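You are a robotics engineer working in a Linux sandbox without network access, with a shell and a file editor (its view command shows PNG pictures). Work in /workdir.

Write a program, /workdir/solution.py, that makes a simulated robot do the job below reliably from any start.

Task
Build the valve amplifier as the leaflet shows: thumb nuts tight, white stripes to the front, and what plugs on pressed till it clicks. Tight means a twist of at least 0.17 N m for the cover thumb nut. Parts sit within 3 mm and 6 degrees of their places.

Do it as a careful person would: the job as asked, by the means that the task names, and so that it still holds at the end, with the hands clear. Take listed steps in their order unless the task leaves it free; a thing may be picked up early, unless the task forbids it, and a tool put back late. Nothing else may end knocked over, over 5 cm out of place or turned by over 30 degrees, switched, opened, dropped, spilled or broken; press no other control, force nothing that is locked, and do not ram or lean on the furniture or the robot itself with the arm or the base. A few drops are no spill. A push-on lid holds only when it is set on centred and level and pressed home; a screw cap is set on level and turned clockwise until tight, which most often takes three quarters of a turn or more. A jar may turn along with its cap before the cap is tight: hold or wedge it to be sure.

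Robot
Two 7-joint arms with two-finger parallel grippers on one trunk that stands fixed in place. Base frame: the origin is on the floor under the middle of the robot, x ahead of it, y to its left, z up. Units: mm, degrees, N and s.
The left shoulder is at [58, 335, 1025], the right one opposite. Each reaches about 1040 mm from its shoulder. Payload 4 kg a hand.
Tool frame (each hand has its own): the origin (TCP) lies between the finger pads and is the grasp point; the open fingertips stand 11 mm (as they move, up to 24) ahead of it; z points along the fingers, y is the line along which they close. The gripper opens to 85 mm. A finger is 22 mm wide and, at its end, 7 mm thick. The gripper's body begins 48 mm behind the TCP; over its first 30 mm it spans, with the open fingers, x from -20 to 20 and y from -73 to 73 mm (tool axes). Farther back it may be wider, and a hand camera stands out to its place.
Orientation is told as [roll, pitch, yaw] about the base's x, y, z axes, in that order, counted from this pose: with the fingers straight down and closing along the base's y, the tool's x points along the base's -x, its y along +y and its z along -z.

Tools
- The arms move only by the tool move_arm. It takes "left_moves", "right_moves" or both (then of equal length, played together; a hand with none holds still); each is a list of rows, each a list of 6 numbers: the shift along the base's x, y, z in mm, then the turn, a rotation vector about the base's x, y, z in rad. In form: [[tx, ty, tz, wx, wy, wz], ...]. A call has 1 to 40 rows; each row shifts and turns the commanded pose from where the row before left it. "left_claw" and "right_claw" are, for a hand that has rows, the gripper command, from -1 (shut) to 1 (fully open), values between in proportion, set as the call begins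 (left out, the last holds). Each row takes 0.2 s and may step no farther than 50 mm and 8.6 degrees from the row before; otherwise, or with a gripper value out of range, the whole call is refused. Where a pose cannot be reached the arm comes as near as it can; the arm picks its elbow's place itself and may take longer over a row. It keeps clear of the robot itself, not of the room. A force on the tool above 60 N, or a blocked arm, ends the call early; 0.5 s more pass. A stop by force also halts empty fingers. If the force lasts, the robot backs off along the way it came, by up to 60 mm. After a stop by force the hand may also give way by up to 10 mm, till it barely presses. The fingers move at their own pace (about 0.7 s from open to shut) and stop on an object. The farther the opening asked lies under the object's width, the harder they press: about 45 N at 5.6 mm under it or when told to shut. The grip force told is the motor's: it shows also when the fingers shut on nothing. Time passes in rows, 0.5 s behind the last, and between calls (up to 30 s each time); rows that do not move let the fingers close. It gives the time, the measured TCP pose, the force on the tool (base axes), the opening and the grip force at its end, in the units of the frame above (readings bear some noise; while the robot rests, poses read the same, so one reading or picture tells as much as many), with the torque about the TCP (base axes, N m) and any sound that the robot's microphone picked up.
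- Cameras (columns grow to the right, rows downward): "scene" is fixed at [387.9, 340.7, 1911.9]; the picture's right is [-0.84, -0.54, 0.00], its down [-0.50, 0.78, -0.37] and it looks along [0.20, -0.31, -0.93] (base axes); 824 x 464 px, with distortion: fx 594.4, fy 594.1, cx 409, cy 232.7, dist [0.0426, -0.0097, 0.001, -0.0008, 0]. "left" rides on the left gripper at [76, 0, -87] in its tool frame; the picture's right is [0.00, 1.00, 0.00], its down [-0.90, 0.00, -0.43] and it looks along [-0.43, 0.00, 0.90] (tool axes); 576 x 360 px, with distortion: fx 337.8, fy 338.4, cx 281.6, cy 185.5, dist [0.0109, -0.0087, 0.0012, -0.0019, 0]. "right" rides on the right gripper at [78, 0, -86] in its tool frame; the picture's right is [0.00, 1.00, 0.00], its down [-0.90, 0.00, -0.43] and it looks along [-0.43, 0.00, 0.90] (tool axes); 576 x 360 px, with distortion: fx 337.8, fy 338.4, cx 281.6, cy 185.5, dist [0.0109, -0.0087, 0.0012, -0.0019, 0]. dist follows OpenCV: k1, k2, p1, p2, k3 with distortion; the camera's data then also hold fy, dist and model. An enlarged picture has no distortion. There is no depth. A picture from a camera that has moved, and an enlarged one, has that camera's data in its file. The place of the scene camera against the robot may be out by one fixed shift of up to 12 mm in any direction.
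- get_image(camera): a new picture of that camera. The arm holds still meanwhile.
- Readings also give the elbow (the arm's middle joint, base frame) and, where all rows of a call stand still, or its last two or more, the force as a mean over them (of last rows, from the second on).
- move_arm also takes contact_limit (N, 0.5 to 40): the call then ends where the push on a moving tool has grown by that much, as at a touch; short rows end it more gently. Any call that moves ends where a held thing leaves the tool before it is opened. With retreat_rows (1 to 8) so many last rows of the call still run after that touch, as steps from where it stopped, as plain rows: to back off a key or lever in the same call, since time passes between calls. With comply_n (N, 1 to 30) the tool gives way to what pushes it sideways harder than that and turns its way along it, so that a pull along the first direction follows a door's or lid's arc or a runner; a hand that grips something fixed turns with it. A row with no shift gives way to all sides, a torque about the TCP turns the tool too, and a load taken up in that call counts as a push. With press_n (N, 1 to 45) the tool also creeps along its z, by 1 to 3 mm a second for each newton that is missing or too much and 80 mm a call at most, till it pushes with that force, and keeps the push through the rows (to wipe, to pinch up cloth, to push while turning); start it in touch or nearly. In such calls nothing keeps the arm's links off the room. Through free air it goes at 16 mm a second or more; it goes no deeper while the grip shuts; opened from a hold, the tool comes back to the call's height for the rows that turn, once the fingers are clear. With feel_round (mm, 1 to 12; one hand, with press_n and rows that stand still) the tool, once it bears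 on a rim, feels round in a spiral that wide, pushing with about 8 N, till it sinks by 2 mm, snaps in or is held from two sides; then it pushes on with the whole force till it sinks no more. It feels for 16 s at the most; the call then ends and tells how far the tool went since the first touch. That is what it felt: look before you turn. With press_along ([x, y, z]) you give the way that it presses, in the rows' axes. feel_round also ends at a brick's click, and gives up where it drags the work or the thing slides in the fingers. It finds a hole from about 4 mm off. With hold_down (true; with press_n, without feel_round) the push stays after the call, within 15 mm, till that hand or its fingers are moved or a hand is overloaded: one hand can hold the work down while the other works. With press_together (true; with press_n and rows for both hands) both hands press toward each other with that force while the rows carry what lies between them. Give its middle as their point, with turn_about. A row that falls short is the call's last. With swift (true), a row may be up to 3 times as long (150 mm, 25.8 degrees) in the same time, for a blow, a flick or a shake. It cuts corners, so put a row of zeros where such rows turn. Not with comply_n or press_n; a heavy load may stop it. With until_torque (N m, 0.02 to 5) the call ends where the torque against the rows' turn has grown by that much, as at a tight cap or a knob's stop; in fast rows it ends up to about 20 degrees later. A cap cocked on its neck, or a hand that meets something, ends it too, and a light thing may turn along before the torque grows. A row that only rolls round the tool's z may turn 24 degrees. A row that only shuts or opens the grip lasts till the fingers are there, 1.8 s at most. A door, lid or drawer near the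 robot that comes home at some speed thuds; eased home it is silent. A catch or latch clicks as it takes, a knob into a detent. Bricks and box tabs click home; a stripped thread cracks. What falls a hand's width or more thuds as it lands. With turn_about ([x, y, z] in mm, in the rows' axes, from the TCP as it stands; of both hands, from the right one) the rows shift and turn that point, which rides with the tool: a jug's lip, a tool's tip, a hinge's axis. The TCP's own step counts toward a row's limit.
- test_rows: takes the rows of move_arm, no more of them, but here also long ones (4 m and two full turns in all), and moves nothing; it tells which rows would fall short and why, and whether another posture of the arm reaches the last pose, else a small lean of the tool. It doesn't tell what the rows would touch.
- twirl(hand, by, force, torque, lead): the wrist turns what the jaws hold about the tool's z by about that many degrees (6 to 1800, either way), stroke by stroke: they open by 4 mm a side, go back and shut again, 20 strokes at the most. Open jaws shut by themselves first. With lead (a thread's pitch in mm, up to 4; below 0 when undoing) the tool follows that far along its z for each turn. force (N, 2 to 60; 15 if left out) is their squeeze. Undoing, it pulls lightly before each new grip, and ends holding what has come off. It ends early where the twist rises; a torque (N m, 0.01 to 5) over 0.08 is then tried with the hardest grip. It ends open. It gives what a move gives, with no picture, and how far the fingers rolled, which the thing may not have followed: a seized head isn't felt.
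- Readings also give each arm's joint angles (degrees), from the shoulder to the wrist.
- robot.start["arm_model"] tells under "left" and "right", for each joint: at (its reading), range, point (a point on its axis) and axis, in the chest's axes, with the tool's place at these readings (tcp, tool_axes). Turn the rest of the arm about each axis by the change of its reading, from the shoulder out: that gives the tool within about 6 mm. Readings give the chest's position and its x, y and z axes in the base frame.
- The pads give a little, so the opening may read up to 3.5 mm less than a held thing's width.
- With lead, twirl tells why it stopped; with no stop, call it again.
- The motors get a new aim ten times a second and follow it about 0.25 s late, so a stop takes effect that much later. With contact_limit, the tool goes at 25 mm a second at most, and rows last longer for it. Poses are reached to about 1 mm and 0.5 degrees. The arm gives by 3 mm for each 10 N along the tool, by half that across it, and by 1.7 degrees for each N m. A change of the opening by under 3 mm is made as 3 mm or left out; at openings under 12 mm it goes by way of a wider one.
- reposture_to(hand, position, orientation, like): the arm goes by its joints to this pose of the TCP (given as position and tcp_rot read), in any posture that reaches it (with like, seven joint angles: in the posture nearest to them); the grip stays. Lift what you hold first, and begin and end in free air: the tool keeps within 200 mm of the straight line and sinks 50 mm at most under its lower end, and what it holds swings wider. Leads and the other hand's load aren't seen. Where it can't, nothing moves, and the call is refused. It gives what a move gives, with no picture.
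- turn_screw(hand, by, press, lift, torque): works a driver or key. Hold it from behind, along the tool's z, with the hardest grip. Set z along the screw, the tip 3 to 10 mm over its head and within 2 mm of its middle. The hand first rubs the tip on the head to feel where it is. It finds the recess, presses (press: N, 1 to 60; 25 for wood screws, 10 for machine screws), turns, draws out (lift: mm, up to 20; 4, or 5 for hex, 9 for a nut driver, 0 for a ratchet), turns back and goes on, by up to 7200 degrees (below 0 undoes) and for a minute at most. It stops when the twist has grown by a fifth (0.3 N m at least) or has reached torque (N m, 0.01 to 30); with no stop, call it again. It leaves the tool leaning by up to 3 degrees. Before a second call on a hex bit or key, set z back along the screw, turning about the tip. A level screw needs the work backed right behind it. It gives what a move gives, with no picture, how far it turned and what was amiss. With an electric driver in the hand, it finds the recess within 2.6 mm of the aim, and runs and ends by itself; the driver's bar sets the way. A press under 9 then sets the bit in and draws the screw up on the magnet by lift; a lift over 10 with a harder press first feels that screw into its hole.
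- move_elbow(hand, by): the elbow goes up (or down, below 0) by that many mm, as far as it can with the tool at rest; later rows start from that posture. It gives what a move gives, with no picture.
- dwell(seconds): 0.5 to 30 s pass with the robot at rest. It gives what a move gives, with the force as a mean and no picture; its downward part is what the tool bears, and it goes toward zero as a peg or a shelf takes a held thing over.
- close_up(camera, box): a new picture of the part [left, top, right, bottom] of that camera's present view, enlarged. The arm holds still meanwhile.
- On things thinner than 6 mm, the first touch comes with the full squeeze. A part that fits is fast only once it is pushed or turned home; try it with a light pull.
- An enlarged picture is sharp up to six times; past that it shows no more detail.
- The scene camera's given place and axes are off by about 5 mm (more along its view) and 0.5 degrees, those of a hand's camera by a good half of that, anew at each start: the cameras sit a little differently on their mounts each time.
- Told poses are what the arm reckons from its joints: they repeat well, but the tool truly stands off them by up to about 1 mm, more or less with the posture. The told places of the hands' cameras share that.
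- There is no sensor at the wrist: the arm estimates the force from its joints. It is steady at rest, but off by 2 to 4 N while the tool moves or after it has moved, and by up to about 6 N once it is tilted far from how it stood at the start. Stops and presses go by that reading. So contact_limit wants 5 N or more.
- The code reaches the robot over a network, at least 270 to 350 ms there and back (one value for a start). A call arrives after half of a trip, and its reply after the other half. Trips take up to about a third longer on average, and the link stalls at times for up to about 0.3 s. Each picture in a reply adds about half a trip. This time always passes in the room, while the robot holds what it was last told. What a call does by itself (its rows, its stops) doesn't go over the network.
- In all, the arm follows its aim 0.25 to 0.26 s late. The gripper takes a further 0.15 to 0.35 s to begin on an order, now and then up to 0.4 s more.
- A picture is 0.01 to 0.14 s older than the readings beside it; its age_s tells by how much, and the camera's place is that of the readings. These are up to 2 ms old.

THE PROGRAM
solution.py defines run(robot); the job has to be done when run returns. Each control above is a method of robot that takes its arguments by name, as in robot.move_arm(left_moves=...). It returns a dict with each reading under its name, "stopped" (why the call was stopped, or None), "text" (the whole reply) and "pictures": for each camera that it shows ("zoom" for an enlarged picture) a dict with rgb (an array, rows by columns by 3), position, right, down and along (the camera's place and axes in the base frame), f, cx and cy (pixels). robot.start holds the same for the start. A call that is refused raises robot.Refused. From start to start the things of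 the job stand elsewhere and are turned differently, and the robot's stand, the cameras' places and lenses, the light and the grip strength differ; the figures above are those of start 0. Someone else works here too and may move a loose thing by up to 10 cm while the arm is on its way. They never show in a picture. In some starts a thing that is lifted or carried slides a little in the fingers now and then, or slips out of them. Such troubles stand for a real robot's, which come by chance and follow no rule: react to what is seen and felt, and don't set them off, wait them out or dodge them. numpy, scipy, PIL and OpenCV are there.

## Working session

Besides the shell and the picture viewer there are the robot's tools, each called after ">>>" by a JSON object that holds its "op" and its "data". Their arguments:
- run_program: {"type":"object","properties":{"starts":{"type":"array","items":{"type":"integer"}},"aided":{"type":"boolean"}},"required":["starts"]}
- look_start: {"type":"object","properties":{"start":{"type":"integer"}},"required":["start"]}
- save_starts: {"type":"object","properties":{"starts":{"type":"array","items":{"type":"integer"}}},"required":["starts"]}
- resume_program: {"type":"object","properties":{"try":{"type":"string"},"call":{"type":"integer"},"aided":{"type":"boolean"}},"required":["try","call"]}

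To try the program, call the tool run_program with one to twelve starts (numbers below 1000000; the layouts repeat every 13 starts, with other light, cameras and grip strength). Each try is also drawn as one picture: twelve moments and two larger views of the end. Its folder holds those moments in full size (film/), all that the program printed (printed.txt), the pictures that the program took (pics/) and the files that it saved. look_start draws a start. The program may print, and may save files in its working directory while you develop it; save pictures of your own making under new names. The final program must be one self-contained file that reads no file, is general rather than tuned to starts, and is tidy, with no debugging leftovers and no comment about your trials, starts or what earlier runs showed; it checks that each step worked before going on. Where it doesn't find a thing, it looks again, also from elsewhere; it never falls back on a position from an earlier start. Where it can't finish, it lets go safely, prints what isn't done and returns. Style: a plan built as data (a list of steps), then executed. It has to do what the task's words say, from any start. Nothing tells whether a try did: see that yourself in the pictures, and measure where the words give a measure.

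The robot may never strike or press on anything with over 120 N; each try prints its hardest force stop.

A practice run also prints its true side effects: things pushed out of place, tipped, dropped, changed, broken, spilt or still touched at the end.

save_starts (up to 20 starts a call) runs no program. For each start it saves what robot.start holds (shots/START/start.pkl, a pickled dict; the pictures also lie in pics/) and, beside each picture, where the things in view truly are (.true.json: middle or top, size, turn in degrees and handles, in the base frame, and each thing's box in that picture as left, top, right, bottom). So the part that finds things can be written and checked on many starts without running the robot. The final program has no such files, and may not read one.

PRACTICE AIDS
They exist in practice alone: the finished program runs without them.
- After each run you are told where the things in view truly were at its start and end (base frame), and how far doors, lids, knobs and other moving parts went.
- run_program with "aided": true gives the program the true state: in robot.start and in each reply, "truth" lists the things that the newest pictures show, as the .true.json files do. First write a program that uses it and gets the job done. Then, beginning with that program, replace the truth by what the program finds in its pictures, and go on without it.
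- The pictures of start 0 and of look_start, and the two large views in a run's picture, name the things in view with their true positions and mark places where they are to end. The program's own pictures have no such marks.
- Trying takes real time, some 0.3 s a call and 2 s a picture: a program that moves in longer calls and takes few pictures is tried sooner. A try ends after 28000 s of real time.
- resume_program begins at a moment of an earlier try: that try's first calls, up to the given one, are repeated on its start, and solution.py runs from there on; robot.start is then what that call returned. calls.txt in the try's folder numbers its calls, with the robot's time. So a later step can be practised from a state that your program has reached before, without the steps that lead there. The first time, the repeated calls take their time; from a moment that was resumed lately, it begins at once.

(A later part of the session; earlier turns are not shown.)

```bash
cd /workdir; grep -nE "reposture|PRINT|\] plan |FAILED" runs/031_start172/log.txt | awk -F'[][ ]' '$2>=740' | cut -c1-170 | head -60
```

```text
1184:[740 v216 1500s] plan driver valve [574.5 384.6 798. ] 0 left 25.6 margin 9.0 w 27 tilts 10 10 to [625.7 -92.1 822.3] 0 True
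1197:[749 v218 1514s] PRINT   reposture_to was refused: it found no way there; nothing moved
1215:[761 v222 1534s] plan driver valve [574.1 385.4 797.9] 0 left 25.5 margin 9.0 w 27 tilts 10 10 to [625.7 -92.1 822.3] 0 True
1220:[763 v223 1537s] plan driver valve [574.4 385.  798. ] 0 left 25.6 margin 9.0 w 27 tilts 10 10 to [625.7 -92.1 822.3] 0 True
1233:[772 v225 1552s] PRINT   reposture_to was refused: it found no way there; nothing moved
1251:[784 v229 1570s] plan driver valve [574.5 385.4 797.9] 0 left 25.5 margin 9.0 w 27 tilts 10 10 to [625.7 -92.1 822.3] 0 True
1256:[786 v230 1574s] plan driver valve [574.5 385.3 797.9] 0 left 25.6 margin 9.0 w 27 tilts 10 10 to [625.7 -92.1 822.3] 0 True
1268:[794 v232 1587s] PRINT   reposture_to was refused: it found no way there; nothing moved
1286:[806 v236 1606s] plan driver valve [574.1 385.1 797.9] 0 left 25.5 margin 9.0 w 27 tilts 10 10 to [625.7 -92.1 822.3] 0 True
1291:[808 v237 1609s] plan driver valve [574.5 385.7 798. ] 0 left 25.6 margin 9.0 w 27 tilts 10 10 to [625.7 -92.1 822.3] 0 True
1303:[816 v239 1623s] PRINT   reposture_to was refused: it found no way there; nothing moved
1321:[828 v243 1642s] plan driver valve [574.5 385.5 797.9] 0 left 25.5 margin 9.0 w 27 tilts 10 10 to [625.7 -92.1 822.3] 0 True
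1326:[830 v244 1645s] plan driver valve [574.4 385.2 798. ] 0 left 25.6 margin 9.0 w 27 tilts 10 10 to [625.7 -92.1 822.3] 0 True
1339:[839 v246 1659s] PRINT   reposture_to was refused: it found no way there; nothing moved
1362:[854 v252 1681s] plan driver valve [574.6 385.4 797.9] 0 left 25.5 margin 9.0 w 27 tilts 10 10 to [625.7 -92.1 822.3] 0 True
1367:[856 v253 1684s] plan driver valve [574.5 385.1 797.9] 0 left 25.6 margin 9.0 w 27 tilts 10 10 to [625.7 -92.1 822.3] 0 True
1380:[865 v255 1699s] PRINT   reposture_to was refused: it found no way there; nothing moved
1398:[877 v259 1718s] plan driver valve [574.5 385.4 797.9] 0 left 25.5 margin 9.0 w 27 tilts 10 10 to [625.7 -92.1 822.3] 0 True
1403:[879 v260 1721s] plan driver valve [574.3 385.1 797.9] 0 left 25.6 margin 9.0 w 27 tilts 10 10 to [625.7 -92.1 822.3] 0 True
1415:[887 v262 1735s] PRINT   reposture_to was refused: it found no way there; nothing moved
1438:[902 v268 1757s] plan driver valve [574.4 385.3 797.9] 0 left 25.5 margin 9.0 w 27 tilts 10 10 to [625.7 -92.1 822.3] 0 True
1443:[904 v269 1760s] plan driver valve [574.7 385.5 797.9] 0 left 25.6 margin 9.0 w 27 tilts 10 10 to [625.7 -92.1 822.3] 0 True
1455:[912 v271 1774s] PRINT   reposture_to was refused: it found no way there; nothing moved
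1473:[924 v275 1793s] plan driver valve [574.4 385.3 797.9] 0 left 25.5 margin 9.0 w 27 tilts 10 10 to [625.7 -92.1 822.3] 0 True
1478:[926 v276 1796s] plan driver valve [574.6 384.9 798.1] 0 left 25.6 margin 9.0 w 27 tilts 10 10 to [625.7 -92.1 822.3] 0 True
1491:[935 v278 1812s] PRINT   reposture_to was refused: it found no way there; nothing moved
1492:[935 v278 1812s] PRINT FAILED put on driver valve 2
1510:[947 v282 1830s] plan knob [ 594.6 -184.1  770.4] 0 right 5.7 margin 9.0 w 26 tilts 10 10 to [627.6  87.9 813.3] 0 True
1517:[951 v283 1848s] plan knob [ 594.3 -184.1  769.9] 0 right 5.2 margin 9.0 w 26 tilts 10 10 to [627.6  87.9 813.3] 0 True
1563:[976 v290 1886s] PRINT done: put on knob 1
1565:[976 v290 1886s] plan knob [ 621.5 -242.5  769.8] 0 right 2.0 margin 9.0 w 26 tilts 10 10 to [627.9  29.6 813.3] 0 True
1569:[978 v291 1891s] plan knob [ 621.3 -242.1  769.9] 0 right 4.2 margin 9.0 w 26 tilts 10 10 to [627.9  29.6 813.3] 0 True
1608:[1001 v298 1928s] PRINT done: put on knob 2
1610:[1001 v298 1928s] plan knob [ 802.1 -357.7  767.5] 1 right 3.0 margin 9.0 w 26 tilts 10 10 to [628.  -27.6 813.5] 0 True
1614:[1003 v299 1933s] plan knob [ 800.5 -354.9  770.2] 0 right 14.7 margin 9.0 w 26 tilts 10 10 to [628.  -27.6 813.5] 0 True
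1659:[1028 v306 1978s] PRINT done: put on knob 3
```

```bash
cd /workdir; cat src/50_arm.py | sed -n 1,104p
```

```text
# ---------------------------------------------------------------------------
# The arms' kinematics
# ---------------------------------------------------------------------------

FINGERS_DOWN = np.diag([-1.0, 1.0, -1.0])


def tool_pose(position, yaw=0.0, tilt=0.0):
    """Fingers down, then tilted so that the wrist comes over to the camera's side, then turned."""
    return shift(position) @ turn(Z, yaw) @ turn(Y, -tilt) @ pose(FINGERS_DOWN)


def swing(a, b):
    """The rotation vector of the shortest turn from one direction to another."""
    axis = np.cross(a, b)
    return unit(axis) * np.arctan2(np.linalg.norm(axis), a @ b)


def blend(A, B, long_way=False, step=45.0, step_angle=8.2):
    """Evenly spaced poses from A (left out) to B: the z axis swings over while the tool rolls about it."""
    over = swing(A[:3, 2], B[:3, 2])
    roll = np.radians(heading((cv2.Rodrigues(over)[0] @ A[:3, :3]).T @ B[:3, 0]))
    roll -= np.copysign(2 * np.pi, roll) * long_way
    degrees = np.degrees(np.hypot(np.linalg.norm(over), roll))
    count = max(1, int(np.ceil(max(distance(A, B) / step, degrees / step_angle))))
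    return [pose(cv2.Rodrigues(s * over)[0] @ A[:3, :3] @ cv2.Rodrigues(s * roll * Z)[0],
                 A[:3, 3] + s * (B[:3, 3] - A[:3, 3])) for s in np.arange(1, count + 1) / count]


def euler_zyz(R):
    """Both sets of z-y-z angles (degrees) of these rotations, along a new first axis."""
    a = np.stack([np.arctan2(R[..., 1, 2], R[..., 0, 2]), np.arccos(np.clip(R[..., 2, 2], -1, 1)),
                  np.arctan2(R[..., 2, 1], -R[..., 2, 0])], -1)
    return np.degrees(np.stack([a, a * [1, -1, 1] + [np.pi, 0, np.pi]]))


class Kinematics:
    """A seven-joint arm: ball shoulder, elbow, ball wrist."""

    def __init__(self, model, chest):
        self.points, self.axes = apply(chest, model["point"]), np.array(model["axis"]) @ chest[:3, :3].T
        self.tool = chest @ pose(np.transpose(model["tool_axes"]), model["tcp"])
        for i in reversed(range(7)):  # undo the joints, which leaves the arm stretched upward
            back = turn(self.axes[i], -model["at"][i], self.points[i])
            self.points[i + 1:] = apply(back, self.points[i + 1:])
            self.axes[i + 1:] = self.axes[i + 1:] @ back[:3, :3].T
            self.tool = back @ self.tool
        self.signs = np.sign(self.axes.sum(1))
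        self.limits = np.array(model["range"], float)
        self.shoulder = self.points[1]
        self.upper, self.fore, self.hand = np.diff([*self.points[[1, 3, 5], 2], self.tool[2, 3]])

    def forward(self, q):
        """The tool's pose, the Jacobian (mm and rad per rad) and the elbow at these joint angles."""
        T, points, axes = np.eye(4), np.zeros((7, 3)), np.zeros((7, 3))
        for i in range(7):
            points[i], axes[i] = apply(T, self.points[i]), T[:3, :3] @ self.axes[i]
            T = T @ turn(self.axes[i], q[i], self.points[i])
        T = T @ self.tool
        return T, np.vstack([np.cross(axes, T[:3, 3] - points).T, axes.T]), points[3]

    def ease(self, q, elbow):
        """How far (degrees) a posture is from joint stops, a straight elbow or wrist, and the table."""
        stops = np.minimum(q - self.limits[:, 0], self.limits[:, 1] - q).min(-1)
        return np.minimum.reduce([stops, q[..., 3] - 12, np.abs(q[..., 5]) - 4, (elbow[..., 2] - 1020) / 5])

    def follow(self, q, path):
        """The joint angles at the end of a path that is followed with the least motion, and the least ease."""
        q, least = np.array(q, float), np.inf
        weights = np.r_[1, 1, 1, 300, 300, 300]
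        for goal in path:
            for _ in range(6):
                T, J, elbow = self.forward(q)
                error = weights * np.r_[goal[:3, 3] - T[:3, 3], rotvec(goal[:3, :3] @ T[:3, :3].T)]
                if np.linalg.norm(error) < 1.5:
                    break
                J = J * weights[:, None]
                q += np.degrees(J.T @ np.linalg.solve(J @ J.T + 100 * np.eye(6), error))
            else:
                return q, -90.0
            least = min(least, self.ease(q, elbow))
        return q, least

    def postures(self, goals):
        """For each goal: joint angles for a range of elbow places and both wrist flips, and their ease."""
        goals = np.asarray(goals)
        to_wrist = goals[:, :3, 3] - self.hand * goals[:, :3, 2] - self.shoulder
        span = np.linalg.norm(to_wrist, axis=1)[:, None, None]
        line = unit(to_wrist)[:, None]
        side = unit(np.cross(Z, line))
        swivel = np.radians(np.arange(-84, 85, 12))[:, None]
        out = np.cross(line, side) * np.cos(swivel) + side * np.sin(swivel)
        cosine = np.clip((span ** 2 + self.upper ** 2 - self.fore ** 2) / (2 * span * self.upper), -1, 1)
        upper = line * cosine + out * np.sqrt(1 - cosine ** 2)
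        fore = unit(to_wrist[:, None] - self.upper * upper)
        hinge = np.cross(out, line)
        frame = [np.stack([np.cross(hinge, link), hinge, link], -1) for link in (upper, fore)]
        bend = np.degrees(np.arccos(np.clip(np.sum(upper * fore, -1), -1, 1)))[..., None]
        wrist = euler_zyz(frame[1].swapaxes(-1, -2) @ (goals[:, :3, :3] @ self.tool[:3, :3].T)[:, None])
        trunk = np.concatenate([euler_zyz(frame[0])[0], bend], -1)
        q = wrap(np.concatenate([np.stack([trunk, trunk]), wrist], -1) * self.signs)
        return q, self.ease(q, np.stack([self.shoulder + self.upper * upper] * 2))
```

```bash
cd /workdir && ls && wc -l src/* && cat cfg.txt && cat build.sh final.sh
```

```text
__pycache__
all.sh
ba.py
both.sh
build.sh
cfg.txt
cview.py
data
dev.py
e1.py
e10.py
e2.py
e3.py
e4.py
e5.py
e6.py
e7.py
e8.py
e9.py
ed.py
final.sh
gview.py
held.py
lg.sh
lib0.py
mkheld.py
mkset.py
mkset_.py
mont.py
o1.txt
o2.txt
o3.txt
o4.txt
old
pics
runs
shots
solution.py
src
src_021
src_027
src_031
src_pre22
start0
sv.py
t1.py
t10.py
t11.py
t12.py
t13.py
t14.py
t15.py
t16.py
t17.py
t18.py
t19.py
t2.py
t20.py
t21.py
t22.py
t23.py
t24.py
t25.py
t3.py
t30.py
t31.py
t32.py
t4.py
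t40.py
t41.py
t42.py
t43.py
t44.py
t45.py
t46.py
t5.py
t50.py
t51.py
t52.py
t53.py
t54.py
t55.py
t56.py
t57.py
t58.py
t59.py
t6.py
t60.py
t61.py
t62.py
t63.py
t64.py
t65.py
t66.py
t67.py
t68.py
t69.py
t7.py
t70.py
t71.py
t72.py
t73.py
t74.py
t8.py
t80.py
t81.py
t82.py
t83.py
t84.py
t85.py
t9.py
tr.py
view
vv.py
wt.py
xlib.py
    98 src/10_geom.py
   242 src/20_shape.py
   157 src/30_parts.py
   192 src/40_view.py
   104 src/50_arm.py
    71 src/52_room.py
   416 src/53_find.py
   192 src/54_look.py
   229 src/55_hand.py
   343 src/57_plan.py
   207 src/60_work.py
   400 src/62_job.py
    64 src/90_dev.py
  2715 total
dict(tries=12,limit=7500)
#!/bin/bash
cd /workdir; (cat src/*.py; echo "CFG = $(cat cfg.txt)") > solution.py; python3 -m py_compile solution.py && wc -l solution.py
#!/bin/bash
# the final program: without the dev file and the dev lines
cd /workdir; cat $(ls src/*.py | grep -v 90_dev) | grep -v '#DEV$' > solution.py; python3 -m py_compile solution.py && wc -l solution.py
```

```bash
cd /workdir && cat src/55_hand.py
```

```text
# ---------------------------------------------------------------------------
# One hand: its readings, its moves and its camera
# ---------------------------------------------------------------------------

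class Trouble(Exception):
    """A step did not go as it should; it may be tried again."""


class Link:
    """The robot, with its newest readings, and whether something was heard to click home and not come off since."""

    def __init__(self, robot):
        self.robot, self.readings, self.clicked = robot, dict(robot.start), False

    def call(self, name, **arguments):
        try:
            reply = getattr(self.robot, name)(**arguments)
        except self.robot.Refused as refusal:
            raise Trouble(f"{name} was refused: {refusal}") from refusal
        self.readings.update(reply)
        heard = " ".join(line for line in reply["text"].splitlines() if line.startswith("heard"))
        for sound in re.findall("snap|click|pop", heard):
            self.clicked = sound != "pop"
        note(self, name, arguments, reply)  #DEV
        return reply


class Hand:
    SIGHT = unit([0, -0.19, 1])  # in the camera's frame: the middle of what it sees above the fingers

    def __init__(self, link, name):
        self.link, self.name = link, name
        start = link.robot.start
        self.side = 1 if name == "left" else -1
        self.arm = Kinematics(start["arm_model"][name], pose(np.transpose(start["chest axes"]), start["chest position"]))
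        self.lens = View(link.call("get_image", camera=name)["pictures"][name])
        self.told_mount = self.mount = inverse(self.pose) @ self.lens.told  # the camera in the tool frame
        self.balance = np.ones(3, np.float32)
        self.aim, self.parked = self.pose, False
        self.mishaps = []  # the poses at which it has run into trouble in this step
        self.retreat = np.array([380, 380 * self.side, 1300])

    def reading(self, what):
        return np.array(self.link.readings[f"{self.name}_{what}"], float)

    @property
    def pose(self):
        R = Rotation.from_euler("xyz", self.reading("tcp_rot"), degrees=True).as_matrix()
        return pose(R @ FINGERS_DOWN, self.reading("position"))

    @property
    def width(self):
        return float(self.reading("width"))

    @property
    def joints(self):
        return self.reading("joint angles")

    def follow(self, path, width=None, **options):
        """Moves through these poses, one a row; the fingers set out for the width as it begins."""
        if width is not None:
            options[f"{self.name}_claw"] = float(np.clip(width / 42.5 - 1, -1, 1))
        for first in range(0, len(path), 40):
            poses = [self.aim, *path[first:first + 40]]
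            rows = [np.r_[B[:3, 3] - A[:3, 3], rotvec(B[:3, :3] @ A[:3, :3].T)].tolist()
                    for A, B in zip(poses, poses[1:])]
            reply = self.link.call("move_arm", **{f"{self.name}_moves": rows}, **options)
            moved(self, poses, reply, options)  #DEV
            self.aim = self.pose if reply["stopped"] or {"press_n", "comply_n"} & set(options) else poses[-1]
            if reply["stopped"]:
                break
        return reply

    def move(self, *goals, step=45.0, **options):
        """Moves in straight lines through the goals."""
        path = [T for A, B in zip((self.aim, *goals), goals) for T in blend(A, B, step=step)]
        return self.follow(path, **options)

    def creep(self, *goals):
        """Moves gently, and tells whether it got through. The force reading wavers, so a touch must come twice."""
        touched = all(self.move(*way, step=10, contact_limit=9)["stopped"] for way in (goals, goals[-1:]))
        return not self.off(goals[-1], 3.5 if touched else 6)

    def grip(self, width):
        return self.follow([self.aim], width=width)

    def push(self, force, **options):
        """Presses down with this force, which stays on."""
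        return self.follow([self.aim] * 3, press_n=force, press_along=[0, 0, -1], **options)

    def ease_off(self):
        """Takes off most of the push that the hand has on something below it."""
        if self.reading("force")[2] > 11:
            self.push(6)

    def rise(self, height):
        """Goes straight up, and tells whether it got there. A push that was still on leaves it short at first."""
        goal = raised(self.aim, height)
        for _ in range(2):
            stopped = self.move(goal, step=20)["stopped"]
            if stopped or not self.off(goal, 4):
                return not stopped
            self.aim = self.pose
        return False

    def off(self, goal, slack):
        return distance(self.pose, goal) > slack or angle_between(self.pose, goal) > 0.6 * slack

    def route(self, goal, terrain, load):
        """The rows to the goal, rolling whichever way the wrist can, with their ease and the last posture."""
        routes = []
        for long_way in (False, True):
            path = terrain.arch(self.aim, goal, load, long_way)
            joints, ease = self.arm.follow(self.joints, path)
            routes.append((path, ease, joints))
            if ease > 5:
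                break
        return max(routes, key=lambda route: route[1])

    def dread(self, poses):
        """A cost for each of these poses that is like one at which something has gone wrong."""
        return sum(6 * ((np.linalg.norm(poses[:, :2, 3] - T[:2, 3], axis=1) < 30)
                        & (np.einsum("kij,ij->k", poses[:, :3, :3], T[:3, :3]) > 2.75)) for T in self.mishaps)

    def strain(self, *goals):
        """A cost for the way to a goal and on to a second: for long rolls, changes of posture and joint stops."""
        cost, joints, here = 0.0, self.joints, self.aim
        for goal, posture_cost in zip(goals, (4, 25)):
            over = shift(70 * Z) @ goal
            for long_way in (False, True):
                reached, ease = self.arm.follow(joints, [*blend(here, over, long_way, 70, 15), goal, over])
                if ease > 5:
                    cost += 1.5 * long_way + max(15 - ease, 0) / 3
                    break
            else:
                postures, ease = self.arm.postures([over])
                cost, reached = cost + posture_cost, postures.reshape(-1, 7)[ease.argmax()]
            joints, here = reached, over
        return cost

    def travel(self, goal, terrain, load, width=None):
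        """Goes through free air, by way of a change of posture if the goal asks for one."""
        for slack in (3.5, 7):
            path, ease, _ = self.route(goal, terrain, load)
            if ease < 1:
                self.change_posture(goal, terrain, load)
                path = terrain.arch(self.aim, goal, load)
            stopped = self.follow(path, width)["stopped"]
            if stopped:
                raise Trouble(f"the {self.name} hand did not get through: {stopped}")
            if not self.off(goal, slack):
                return
            self.aim = self.pose
        raise Trouble(f"the {self.name} hand fell short")

    def change_posture(self, goal, terrain, load):
        """Draws back, and takes the posture from which the goal is easiest to reach."""
        postures, ease = self.arm.postures([goal])
        if ease.max() < 1:
            raise Trouble(f"a pose is out of the {self.name} hand's reach")
        before, after = (pose(T[:3, :3], self.retreat + 230 * T[:3, 2]) for T in (self.aim, goal))
        if self.aim[0, 3] > 520 or self.aim[2, 3] < 1000:
            self.follow(terrain.arch(self.aim, before, load))
        like, _ = self.arm.follow(postures.reshape(-1, 7)[ease.argmax()], terrain.arch(goal, after, load))
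        rotation = Rotation.from_matrix(after[:3, :3] @ FINGERS_DOWN).as_euler("xyz", degrees=True)
        self.link.call("reposture_to", hand=self.name, position=after[:3, 3].tolist(), orientation=rotation.tolist(),
                       like=np.clip(like, *self.arm.limits.T).tolist())
        self.aim = self.pose

    def facing(self, T, target, span):
        """The tool's pose, turned like T, from which the camera sees the target at this distance."""
        return shift(target - apply(T @ self.mount, span * self.SIGHT)) @ T

    def vantages(self, target, span, towards):
        """The poses from which the camera sees the target from this direction."""
        down = pose(FINGERS_DOWN)
        T = twist(np.r_[0, 0, 0, swing((down @ self.mount)[:3, :3] @ self.SIGHT, -towards)], np.zeros(3)) @ down
        return np.array([self.facing(turn(towards, roll) @ T, target, span) for roll in range(0, 360, 30)])

    def sees(self, point, span):
        """Whether a point is in the camera's view, above the fingers and within this distance."""
        x, y, z = apply(inverse(self.pose @ self.mount), point)
        return 0 < z < span and abs(x) < 0.7 * z and -0.45 * z < y < 0.35 * z

    def close_up(self, box):
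        view = View(self.link.call("close_up", camera=self.name, box=box)["pictures"]["zoom"])
        view.rgb, view.tool, view.width = view.rgb * self.balance, self.pose, self.width
        self.locate(view)
        keep(self, view)  #DEV
        return view

    def locate(self, view):
        """Places a view and the hand in it. The camera's told pose is steadier than the tool's."""
        tool = view.told @ inverse(self.told_mount)
        view.pose = tool @ self.mount
        view.hands = [Body(gripper(round(np.clip(view.width + 2, 0, 85))), tool)]

    def picture(self, points):
        """An enlarged picture that holds these points. Later moves start from where it shows the hand to be."""
        self.lens.pose = self.pose @ self.mount
        pixels, size = self.lens.project(points), self.lens.size
        half = size / 2 * np.clip((np.ptp(pixels, axis=0) / size).max(), 1 / 6, 1)
        middle = np.clip((pixels.min(0) + pixels.max(0)) / 2, half, size - half)
        view = self.close_up(np.round(np.r_[middle - half, middle + half]).astype(int).tolist())
        self.aim = view.hands[0].pose
        return view

    def panorama(self):
        """Two pictures that hold all that the camera sees above the fingers."""
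        width, height = self.lens.size.tolist()
        return [self.close_up([int(left * width), 0, int((left + 0.69) * width), int(0.69 * height)]) for left in (0, 0.31)]

    def calibrate(self, views):
        """Finds the camera's true place against the fingers, which must be half open, and its colour balance."""
        mounts = np.array([self.told_mount] + [inverse(view.tool) @ view.told for view in views])
        self.told_mount = pose(Rotation.from_matrix(mounts[:, :3, :3]).mean().as_matrix(), mounts[:, :3, 3].mean(0))
        self.balance = colour_balance(views)
        pads = pad_edges(self.width)
        view = self.picture(apply(self.pose, [(11, y, z) for y in (-44, 44) for z in (-22, 32)]))
        view.pose, view.hands = self.told_mount, []
        T = slide_to_edges([view], Body(pads, np.eye(4)), lattice((8, 8, 11), 1.5, self.told_mount[:3, :3]))
        fit = fit_edges([view], Body(pads, T), belief(4, 0.001), reaches=(1.5, 1, 0.5, 0.5), spacing=1)
        log('fingers', self.name, round(fit.support, 2), fit.pose[:3, 3], self.balance)  #DEV
        self.mount = inverse(fit.pose) @ self.told_mount if fit.support > 0.5 else self.told_mount
        for view in views:
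            view.rgb = view.rgb * self.balance
            self.locate(view)
```

```bash
cd /workdir && cat src/57_plan.py
```

```text
# ---------------------------------------------------------------------------
# Planning: with which hand and grasp, and by way of which resting places
# ---------------------------------------------------------------------------

AZIMUTHS = np.array([turn(Z, yaw) for yaw in range(0, 360, 15)])
TILTS = (0, 10, 20, 30, 38, 45, 52, 60, 75, 90, 105, 120, 135, 150, 165, 180)
MARGINS = {1.5: 12.0, 3: 5.0, 5: 1.5, 9: 0.0}  # free room around the hand, and what it costs to have no more
MOVE_COST = 10.0
HALF_OPEN = 40


@dataclass(eq=False)
class Holds:
    """Ways to hold a thing: the tool's pose in its frame, its width between the fingers, and a cost."""
    poses: np.ndarray
    widths: np.ndarray
    costs: np.ndarray


def fingers_at(height, depth, tilt, width):
    """The tool's pose with the middle of its fingertips at this height, and this far past a thing's axis."""
    return tool_pose((depth * np.sign(tilt), 0, height), 0, tilt) @ shift(0, 0, -fingertip(width))


@functools.lru_cache(maxsize=None)
def holds_of(kind, scant=False):
    """The holds across a part's axis that have a good line of contact and keep the rest of the hand off it.

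    Scant holds, which may also be by the pins or by the two ends, only do to lift a lying part out of a tight spot."""
    shape, found = kind.shape.plain, []
    axis = np.outer(np.arange(shape.low[2], shape.high[2], 0.5) + 0.25, Z)
    radii = 5000 - shape.trace(5000 * Y, unit(axis - 5000 * Y))[0]
    length, lowest = shape.high[2], 2.5 + (0 if kind.plug else shape.low[2])
    heights = np.arange(shape.low[2] - 6, length + 8, 3.0) if scant else np.arange(lowest, length, 6.0 if length > 30 else 2.0)
    for tilt in sorted({sign * tilt for tilt in (range(45, 136, 15) if scant else TILTS) for sign in (1, -1)} - {-180}):
        sine, cosine = np.abs([np.sin(np.radians(tilt)), np.cos(np.radians(tilt))])
        deepest = min(12 * sine, kind.radius - 1.7 - 11 * cosine)  # a lying thing has the ground behind it
        depths = deepest - 2.2 * np.arange(5 if scant else 3) if sine > 0.45 else [6 * sine]
        for depth, height in itertools.product(depths, heights):
            spots = apply(inverse(fingers_at(height, depth, tilt, 0) @ shift(0, 0, fingertip(0))), axis)
            inset = np.minimum(11 - np.abs(spots[:, 0]), 19 - np.abs(spots[:, 2] + 19))
            covered = radii * (inset > 0.5)
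            width, touching = round(2 * covered.max()), covered > covered.max() - 0.7
            contact, T = 0.5 * touching.sum(), fingers_at(height, depth, tilt, width)
            bare_pins = kind.plug and width < 1.6 * kind.radius
            firm = contact >= 5 if scant else contact >= min(0.28 * length, 12) and not bare_pins
            if width > 5 and firm and inset[touching].max() > 2.2:
                if shape.gap(apply(T, gripper_points(width + 3))).min() > -0.2:
                    shallow = max(5 - inset[touching].max(), 0) + 1.5 * max(8.5 - contact, 0)
                    found.append((T, width, 5 * (1 - min(contact / min(length, 22), 1)) + shallow + 4 * (width < 10)))
    if scant and (width := round(length - shape.low[2])) < 76:
        found += [(pose(np.c_[Y, Z, X], shape.middle) @ shift(0, 0, depth - fingertip(width)), width, 9 - depth / 2)
                  for depth in (4, 7, 10)]
    return Holds(*map(np.array, zip(*found)))


def opening_for(width, margin):
    return int(min(width + 2 * min(margin + 1, 8), 85))


@functools.lru_cache(maxsize=None)
def closing_points(width, opening):
    """Points on the hand as it closes from an opening to a width."""
    closed = gripper_points(width)
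    return np.vstack([gripper_points(opening), closed[closed[:, 2] > fingertip(width) - 4]])


def margins(tools, widths, terrain):
    """The free room around the hand at each of these poses; 0 where there is too little."""
    free = np.zeros(len(tools))
    for width in np.unique(widths):
        left = np.flatnonzero(widths == width)
        for margin in MARGINS:
            points = closing_points(int(width), opening_for(width, margin))
            for some in (points[::9], points):
                left = left[~terrain.depth(carried(tools[left], some), margin).any(1)]
            free[left] = margin
    return free


@dataclass(eq=False)
class Place:
    """Where a thing is or may go: its pose, and what takes it there (the chassis, a ring, or just the ground)."""
    pose: np.ndarray
    holder: Body = None
    entry: float = 0.0
    gate: float = 5.0
    home: float = 0.0
    clicks: bool = False

    def __post_init__(self):
        self.holder_was = self.holder and self.holder.pose

    def now(self, T):
        """A pose that was planned here, taken along to where the holder has since been seen."""
        return self.holder.pose @ inverse(self.holder_was) @ T if self.holder else T


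class Access:
    """What it costs to hold a thing at a place, by hand, hold and azimuth."""

    def __init__(self, hands, kind, holds, place, terrain, steepest=61):
        self.place, self.frame = place, place.pose
        if 45 < lean(place.pose) < 135 and kind.shape is not COVER:  # a round thing on its side: begin with level jaws
            self.frame = place.pose @ turn(Z, heading(place.pose[2, :2]))
        self.tools = shift(place.home * Z) @ self.frame @ AZIMUTHS @ holds.poses[:, None]
        tilt = np.degrees(np.arccos(np.clip(-self.tools[..., 2, 2], -1, 1)))
        slope = np.degrees(np.arcsin(np.minimum(np.abs(self.tools[..., 2, 1]), 1)))
        across = np.abs(self.tools[..., :3, 1] @ place.pose[:3, :2]).max(-1)
        hold, azimuth = np.nonzero((tilt < steepest) & (slope < 25) & ((across > 0.999) | (kind.shape is not COVER)))
        self.margins = np.zeros(tilt.shape)
        self.margins[hold, azimuth] = margins(self.tools[hold, azimuth], holds.widths[hold], terrain)
        free = self.margins > 0
        camera = np.degrees(np.arccos(np.clip(self.tools[..., 2, :3] @ unit(hands[0].mount[:3, 3]), -1, 1)))
        cost = np.interp(self.margins, list(MARGINS), list(MARGINS.values())) + holds.costs[:, None] / 2
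        cost += (tilt / 25) ** 2 + (slope / 12) ** 2 + (np.maximum(camera - 62, 0) / 12) ** 2
        sight = np.linspace(hands[0].mount[:3, 3], 8 * Z, 40)
        cost[free] += 4 * terrain.depth(carried(shift((place.entry + 4) * Z) @ self.tools[free], sight), 1.5).any(1)
        if place.clicks:  # the hand follows what it presses home, and may slide on past it
            pressed = shift(-(place.home + 3.5) * Z) @ self.tools[free]
            cost[free] += 15 * (margins(pressed, holds.widths[free.nonzero()[0]], terrain) == 0)
        self.costs = np.full((len(hands), *tilt.shape), np.inf)
        for costs, hand in zip(self.costs, hands) if free.any() else ():
            ease = hand.arm.postures(shift(50 * Z) @ self.tools[free])[1].max((0, 2))
            costs[free] = np.where(ease > 8, cost[free] + np.maximum(28 - ease, 0) / 4 + hand.dread(self.tools[free]), np.inf)
        self.least = self.costs.min(2)

    def step_cost(self, other):
        return (self.least + other.least).min() + MOVE_COST

    def turned_costs(self, other):
        """What a step to the other place, which it must reach unturned, costs for each turn that the thing has here."""
        return np.array([(self.costs + np.roll(other.costs, k, 2)).min() for k in range(len(AZIMUTHS))]) + MOVE_COST


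@dataclass(eq=False)
class Move:
    """One pick and place."""
    cost: float
    thing: Thing
    hand: Hand
    grasp: np.ndarray  # the tool's pose in the thing's frame
    width: int
    margin: float  # free room at the pick
    place: Place
    goal: np.ndarray  # the thing's pose there


NO_MOVE = Move(np.inf, *[None] * 7)


class Planner:
    def __init__(self, scene, hands):
        self.scene, self.hands = scene, hands
        self.nudges = []  # from where and which way things have been drawn

    def roomy_spots(self, thing, terrain):
        """The points of the mat, or of the table beside it, that have the most room and are handy for a thing."""
        scene, spots = self.scene, []
        room = np.minimum(CELL * ndimage.distance_transform_edt((terrain.things == 0) & scene.vacant), 75)
        way = np.linalg.norm((MAP_PLACES - [580, thing.middle[1]]) * [0.12, 0.04], axis=2)
        merit = (room > thing.shape.radius + 6) * (np.abs(scene.off_mat) > thing.shape.radius)
        merit = merit * (100 + room - way - 15 * (scene.off_mat > 0))
        while merit.max() > 0 and len(spots) < 6:
            spots.append(np.r_[MAP_PLACES.reshape(-1, 2)[merit.argmax()], scene.ground.flat[merit.argmax()]])
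            merit[np.linalg.norm(MAP_PLACES - spots[-1][:2], axis=2) < 110] = 0
        return spots

    def resting_places(self, thing, terrain):
        """The places where a thing can stand (a plug only in an empty ring), and those where it can lie."""
        scene, kind = self.scene, thing.kind
        holders = [other for other in scene.things if other.shape is (RING if kind.plug else FUSE_STAND)]
        others = [other for other in scene.things if other is not thing and other.kind.seats and other.upright]
        upright = [Place(holder.pose @ kind.standing(), holder, -kind.shape.low[2]) for holder in holders
                   if kind.shape.low[2] < 0 and all(distance(holder.pose, other.pose) > 30 for other in others)]
        spots = self.roomy_spots(thing, terrain)
        upright += [Place(shift(spot)) for spot in spots if kind.shape.low[2] == 0]
        return upright, [Place(shift(spot) @ kind.lying(yaw)) for spot in spots[:4] for yaw in range(0, 360, 90)]

    def best_move(self, thing, holds, source, target, afterwards):
        """The cheapest move between two accesses, with the arm's whole way tried out. It may cost no end.

        afterwards is the further cost, one for all or one for each turn with which the thing may arrive."""
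        steps, head_start = np.arange(len(AZIMUTHS)), round(heading((inverse(source.frame) @ thing.pose)[:3, 0]) / 15)
        afterwards = np.broadcast_to(afterwards, steps.shape)[(steps - steps[:, None] + head_start) % len(steps)]
        costs = source.costs[..., None] + target.costs[:, :, None] + afterwards
        for hand, cost in zip(self.hands, costs):
            to_pick = np.einsum("haij,ij->ha", source.tools[..., :3, :3], hand.aim[:3, :3])[..., None]
            to_place = np.einsum("haij,hbij->hab", source.tools[..., :3, :3], target.tools[..., :3, :3])
            cost += sum(np.arccos(np.clip((trace_ - 1) / 2, -1, 1)) for trace_ in (to_pick, to_place)) / 2 + hand.parked
        best = NO_MOVE
        for _ in range(10):
            number, hold, pick, put = np.unravel_index(costs.argmin(), costs.shape)
            cost, hand = costs[number, hold, pick, put], self.hands[number]
            if cost >= best.cost:
                break
            near = [np.arange(i - 1, i + 2) % len(AZIMUTHS) for i in (pick, put)]
            costs[number][np.ix_(np.arange(len(holds.poses)), *near)] += 4
            costs[number, hold, pick, put] = np.inf
            tools = source.tools[hold, pick], target.tools[hold, put]
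            cost += hand.strain(*tools)
            if cost < best.cost:
                grasp = inverse(thing.pose) @ tools[0]
                goal = shift(-target.place.home * Z) @ tools[1] @ inverse(grasp)
                best = Move(cost, thing, hand, grasp, int(holds.widths[hold]), source.margins[hold, pick], target.place, goal)
        return best

    def clearing_move(self, thing):
        """A move that takes a neighbour out of the way of a thing that can hardly be gripped."""
        def difficulty(absent, moved=()):
            terrain = self.scene.terrain(thing, *absent, extra=moved)
            return Access(self.hands, thing.kind, holds_of(thing.kind), Place(thing.pose), terrain).least.min()

        near = sorted((other for other in self.scene.things if other.kind.seats and not other.mounted and other is not thing),
                      key=lambda other: np.linalg.norm(other.middle - thing.middle))[:5]
        enough = min(difficulty(near) + 6, difficulty([]) - 3)
        for other in reversed(list(near)):
            if difficulty([one for one in near if one is not other]) < enough:
                near.remove(other)
        if difficulty(near) >= enough:
            return NO_MOVE
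        moves = (self.next_move(other, None, lambda T: difficulty(near, [Body(other.shape, T)]) < enough + 2) for other in near)
        return min(moves, key=lambda move: move.cost, default=NO_MOVE)

    def rescue(self, thing):
        """A move that takes a lying thing out of a tight spot by a scant hold, and lays it down in the open."""
        if not thing.lying or thing.kind.shape is COVER:
            return NO_MOVE
        holds = holds_of(thing.kind, scant=True)
        best = Access(self.hands, thing.kind, holds, Place(thing.pose), self.scene.terrain(thing)).least.min(0).argsort()[:12]
        return self.next_move(thing, None, lambda T: lean(T) > 45, Holds(holds.poses[best], holds.widths[best], holds.costs[best]))

    def next_move(self, thing, seat, allowed=lambda T: True, holds=None):
        """The first move of the cheapest way by which a thing gets to a seat, or (with no seat) just aside."""
        kind, holds, terrain = thing.kind, holds or holds_of(thing.kind), self.scene.terrain(thing)

        def access(place, steepest=61):
            return Access(self.hands, kind, holds, place, terrain, steepest)

        def onward(start, ways):
            return min((start.step_cost(rest) + cost for rest, cost in ways.items()), default=np.inf)

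        source, best = access(Place(thing.pose)), NO_MOVE
        if source.least.min() == np.inf:
            return best
        ends = {access(seat, 41 if kind.striped else 61): 0} if seat else {}
        if seat and (thing.upright or not kind.striped):
            wrong = thing.read * (15 * np.arange(len(AZIMUTHS)) % kind.period)
            best = self.best_move(thing, holds, source, *ends, np.where(wrong, np.inf, 0))
        if best.cost < 22 + 15 * thing.detours:
            return best
        upright, lying = ([place for place in places if allowed(place.pose)] for places in self.resting_places(thing, terrain))
        ways = {rest: onward(rest, ends) if seat else 0 for rest in map(access, upright)}
        if min(onward(source, ways) - 20, best.cost) > 28 + 15 * thing.detours:
            after = ways if kind.striped else ways | ends
            ways = ways | {rest: onward(rest, after) if seat else 25 for rest in map(access, lying)}
        aimed = seat and kind.striped and thing.read
        if thing.upright and not aimed:
            ways = {rest: cost for rest, cost in ways.items() if distance(rest.place.pose, thing.pose) > 30}
        for rest in sorted(ways, key=lambda rest: source.step_cost(rest) + ways[rest])[:3]:
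            if source.step_cost(rest) + ways[rest] < best.cost + MOVE_COST:
                afterwards = rest.turned_costs(*ends) if aimed and lean(rest.frame) < 45 else ways[rest]
                best = min(best, self.best_move(thing, holds, source, rest, afterwards), key=lambda move: move.cost)
        return best

    def free_way(self, thing, terrain):
        """The level shift that takes a thing, past its neighbours, to where it is best gripped."""
        scene, options = self.scene, [(np.inf, None)]
        core = thing.middle + 0.85 * (apply(thing.pose, thing.kind.shape.hull(4)) - thing.middle)
        touching, floor = np.sum(terrain.depth(core, 0) > 3), scene.floor(thing.middle)
        for yaw in range(0, 360, 45):
            along, cost = direction(heading(thing.pose[:3, 2]) + yaw, 90), np.inf
            stuck = sum(np.linalg.norm(spot - thing.middle) < 12 and tried @ along > 0.8 for spot, tried in self.nudges)
            for reach in [*range(8, 64, 8), *range(64, 200, 12)]:
                way, ahead = reach * along, thing.middle + (reach + 8) * along
                supported = scene.floor(ahead) > floor - 15 and scene.vacant[cells(ahead)]
                if not supported or np.sum(terrain.depth(core + way, 0) > 3) > touching + 3:
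                    break
                access = Access(self.hands, thing.kind, holds_of(thing.kind), Place(shift(way) @ thing.pose), terrain)
                short, cost = cost, access.least.min()
                options.append((min(cost, 120 - reach / 3) + min(short, 40) + reach / 6 + 40 * stuck + 15 * (yaw % 90 > 0), way))
        return min(options, key=lambda option: option[0])[1]

    def nudge(self, thing):
        """How shut fingers on top of a thing can draw it free: the hand, its pose there, and its stroke; or None."""
        terrain = self.scene.terrain(thing)
        if (way := self.free_way(thing, terrain)) is None:
            return None
        self.nudges.append((thing.middle, unit(way)))
        rolls = thing.lying and abs(unit(way) @ thing.pose[:3, 2]) < 0.8
        way = 22 * unit(way) if rolls else 1.3 * way  # it lags behind the fingers, and soon rolls from under them
        skin, options = apply(thing.pose, thing.kind.shape.hull(4)), []
        top = np.r_[thing.middle[:2], skin[np.linalg.norm((skin - thing.middle)[:, :2], axis=1) < 9, 2].max()]
        for tilt, aside in itertools.product(range(-45, 46, 15), (0, -3, 3, -6, 6)):
            T = tool_pose((0, 0, 0), heading(way), tilt)
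            tools = shift(top) @ AZIMUTHS @ T @ shift(10 * np.sign(T[2, 0].round(2)), aside, -fingertip(0))
            for share in np.linspace(0, 1, 9):
                tools = tools[~terrain.depth(carried(tools, gripper_points(0)) + share * way, 2).any(1)]
            for hand in self.hands if len(tools) else ():
                ease = np.min([hand.arm.postures(shift(end) @ tools)[1].max((0, 2)) for end in (50 * Z, way)], 0)
                tight = terrain.depth(carried(tools, gripper_points(0)), 5).any(1)
                costs = abs(tilt) / 5 + abs(aside) / 2 + 3 * tight + hand.parked
                options += [(cost + angle_between(hand.aim, tool) / 60, hand, tool)
                            for cost, tool in zip(costs[ease > 10], tools[ease > 10])]
        return (*min(options, key=lambda option: option[0])[1:], way) if options else None

    def way_down(self, hand, thing, grasp, width):
        """The resting place on which the hand can best set down what it holds, and the thing's pose there."""
        terrain = self.scene.terrain(thing)
        holds = Holds(grasp[None], np.array([width]), np.zeros(1))
        options = [(access.costs[0, 0, k] + 10 * (lean(place.pose) > 45) + angle_between(hand.aim, tool) / 30, place, tool)
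                   for places in self.resting_places(thing, terrain) for place in places
                   for access in [Access([hand], thing.kind, holds, place, terrain)] for k, tool in enumerate(access.tools[0])]
        cost, place, tool = min(options, key=lambda option: option[0], default=(np.inf, None, None))
        return (place, tool @ inverse(grasp)) if cost < np.inf else None

    def strokes(self, nut, seat):
        """How to turn a nut in long strokes: the hand, its pose on the nut at no yaw, the first yaw, and the sweep."""
        terrain, options = self.scene.terrain(nut), []
        for hand, tilt in itertools.product(self.hands, (0, -8, -15, -22, -30, -38)):
            sine = np.sin(np.radians(-tilt))
            hold = fingers_at(2 + 11 * sine, 13 * sine, tilt, 24)
            middle = heading(hand.arm.shoulder - seat[:3, 3])
            tools = np.array([shift(seat[:3, 3]) @ turn(Z, middle + yaw) @ hold for yaw in range(-150, 151, 10)])
            free = ~terrain.depth(carried(tools, closing_points(24, HALF_OPEN)), 3).any(1)
            postures, ease = hand.arm.postures([raised(tools[15], 40)])
            ease = ease.ravel() - np.abs(postures.reshape(-1, 7)[:, 6]) / 10
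            ends = []
            for way in (range(15, -1, -1), range(15, 31)):
                joints, reached = postures.reshape(-1, 7)[ease.argmax()], 15
                for index in way:
                    joints, least = hand.arm.follow(joints, [tools[index]])
                    if least < 16 or not free[index]:
                        break
                    reached = index
                ends.append(10 * (reached - 15))
            options.append((ends[1] - ends[0] + tilt, hand, hold, middle + ends[1], ends[1] - ends[0]))
        best = max(options, key=lambda option: option[0])
        if best[4] < 30:
            raise Trouble("a thumb nut is out of reach")
        return best[1:]
```

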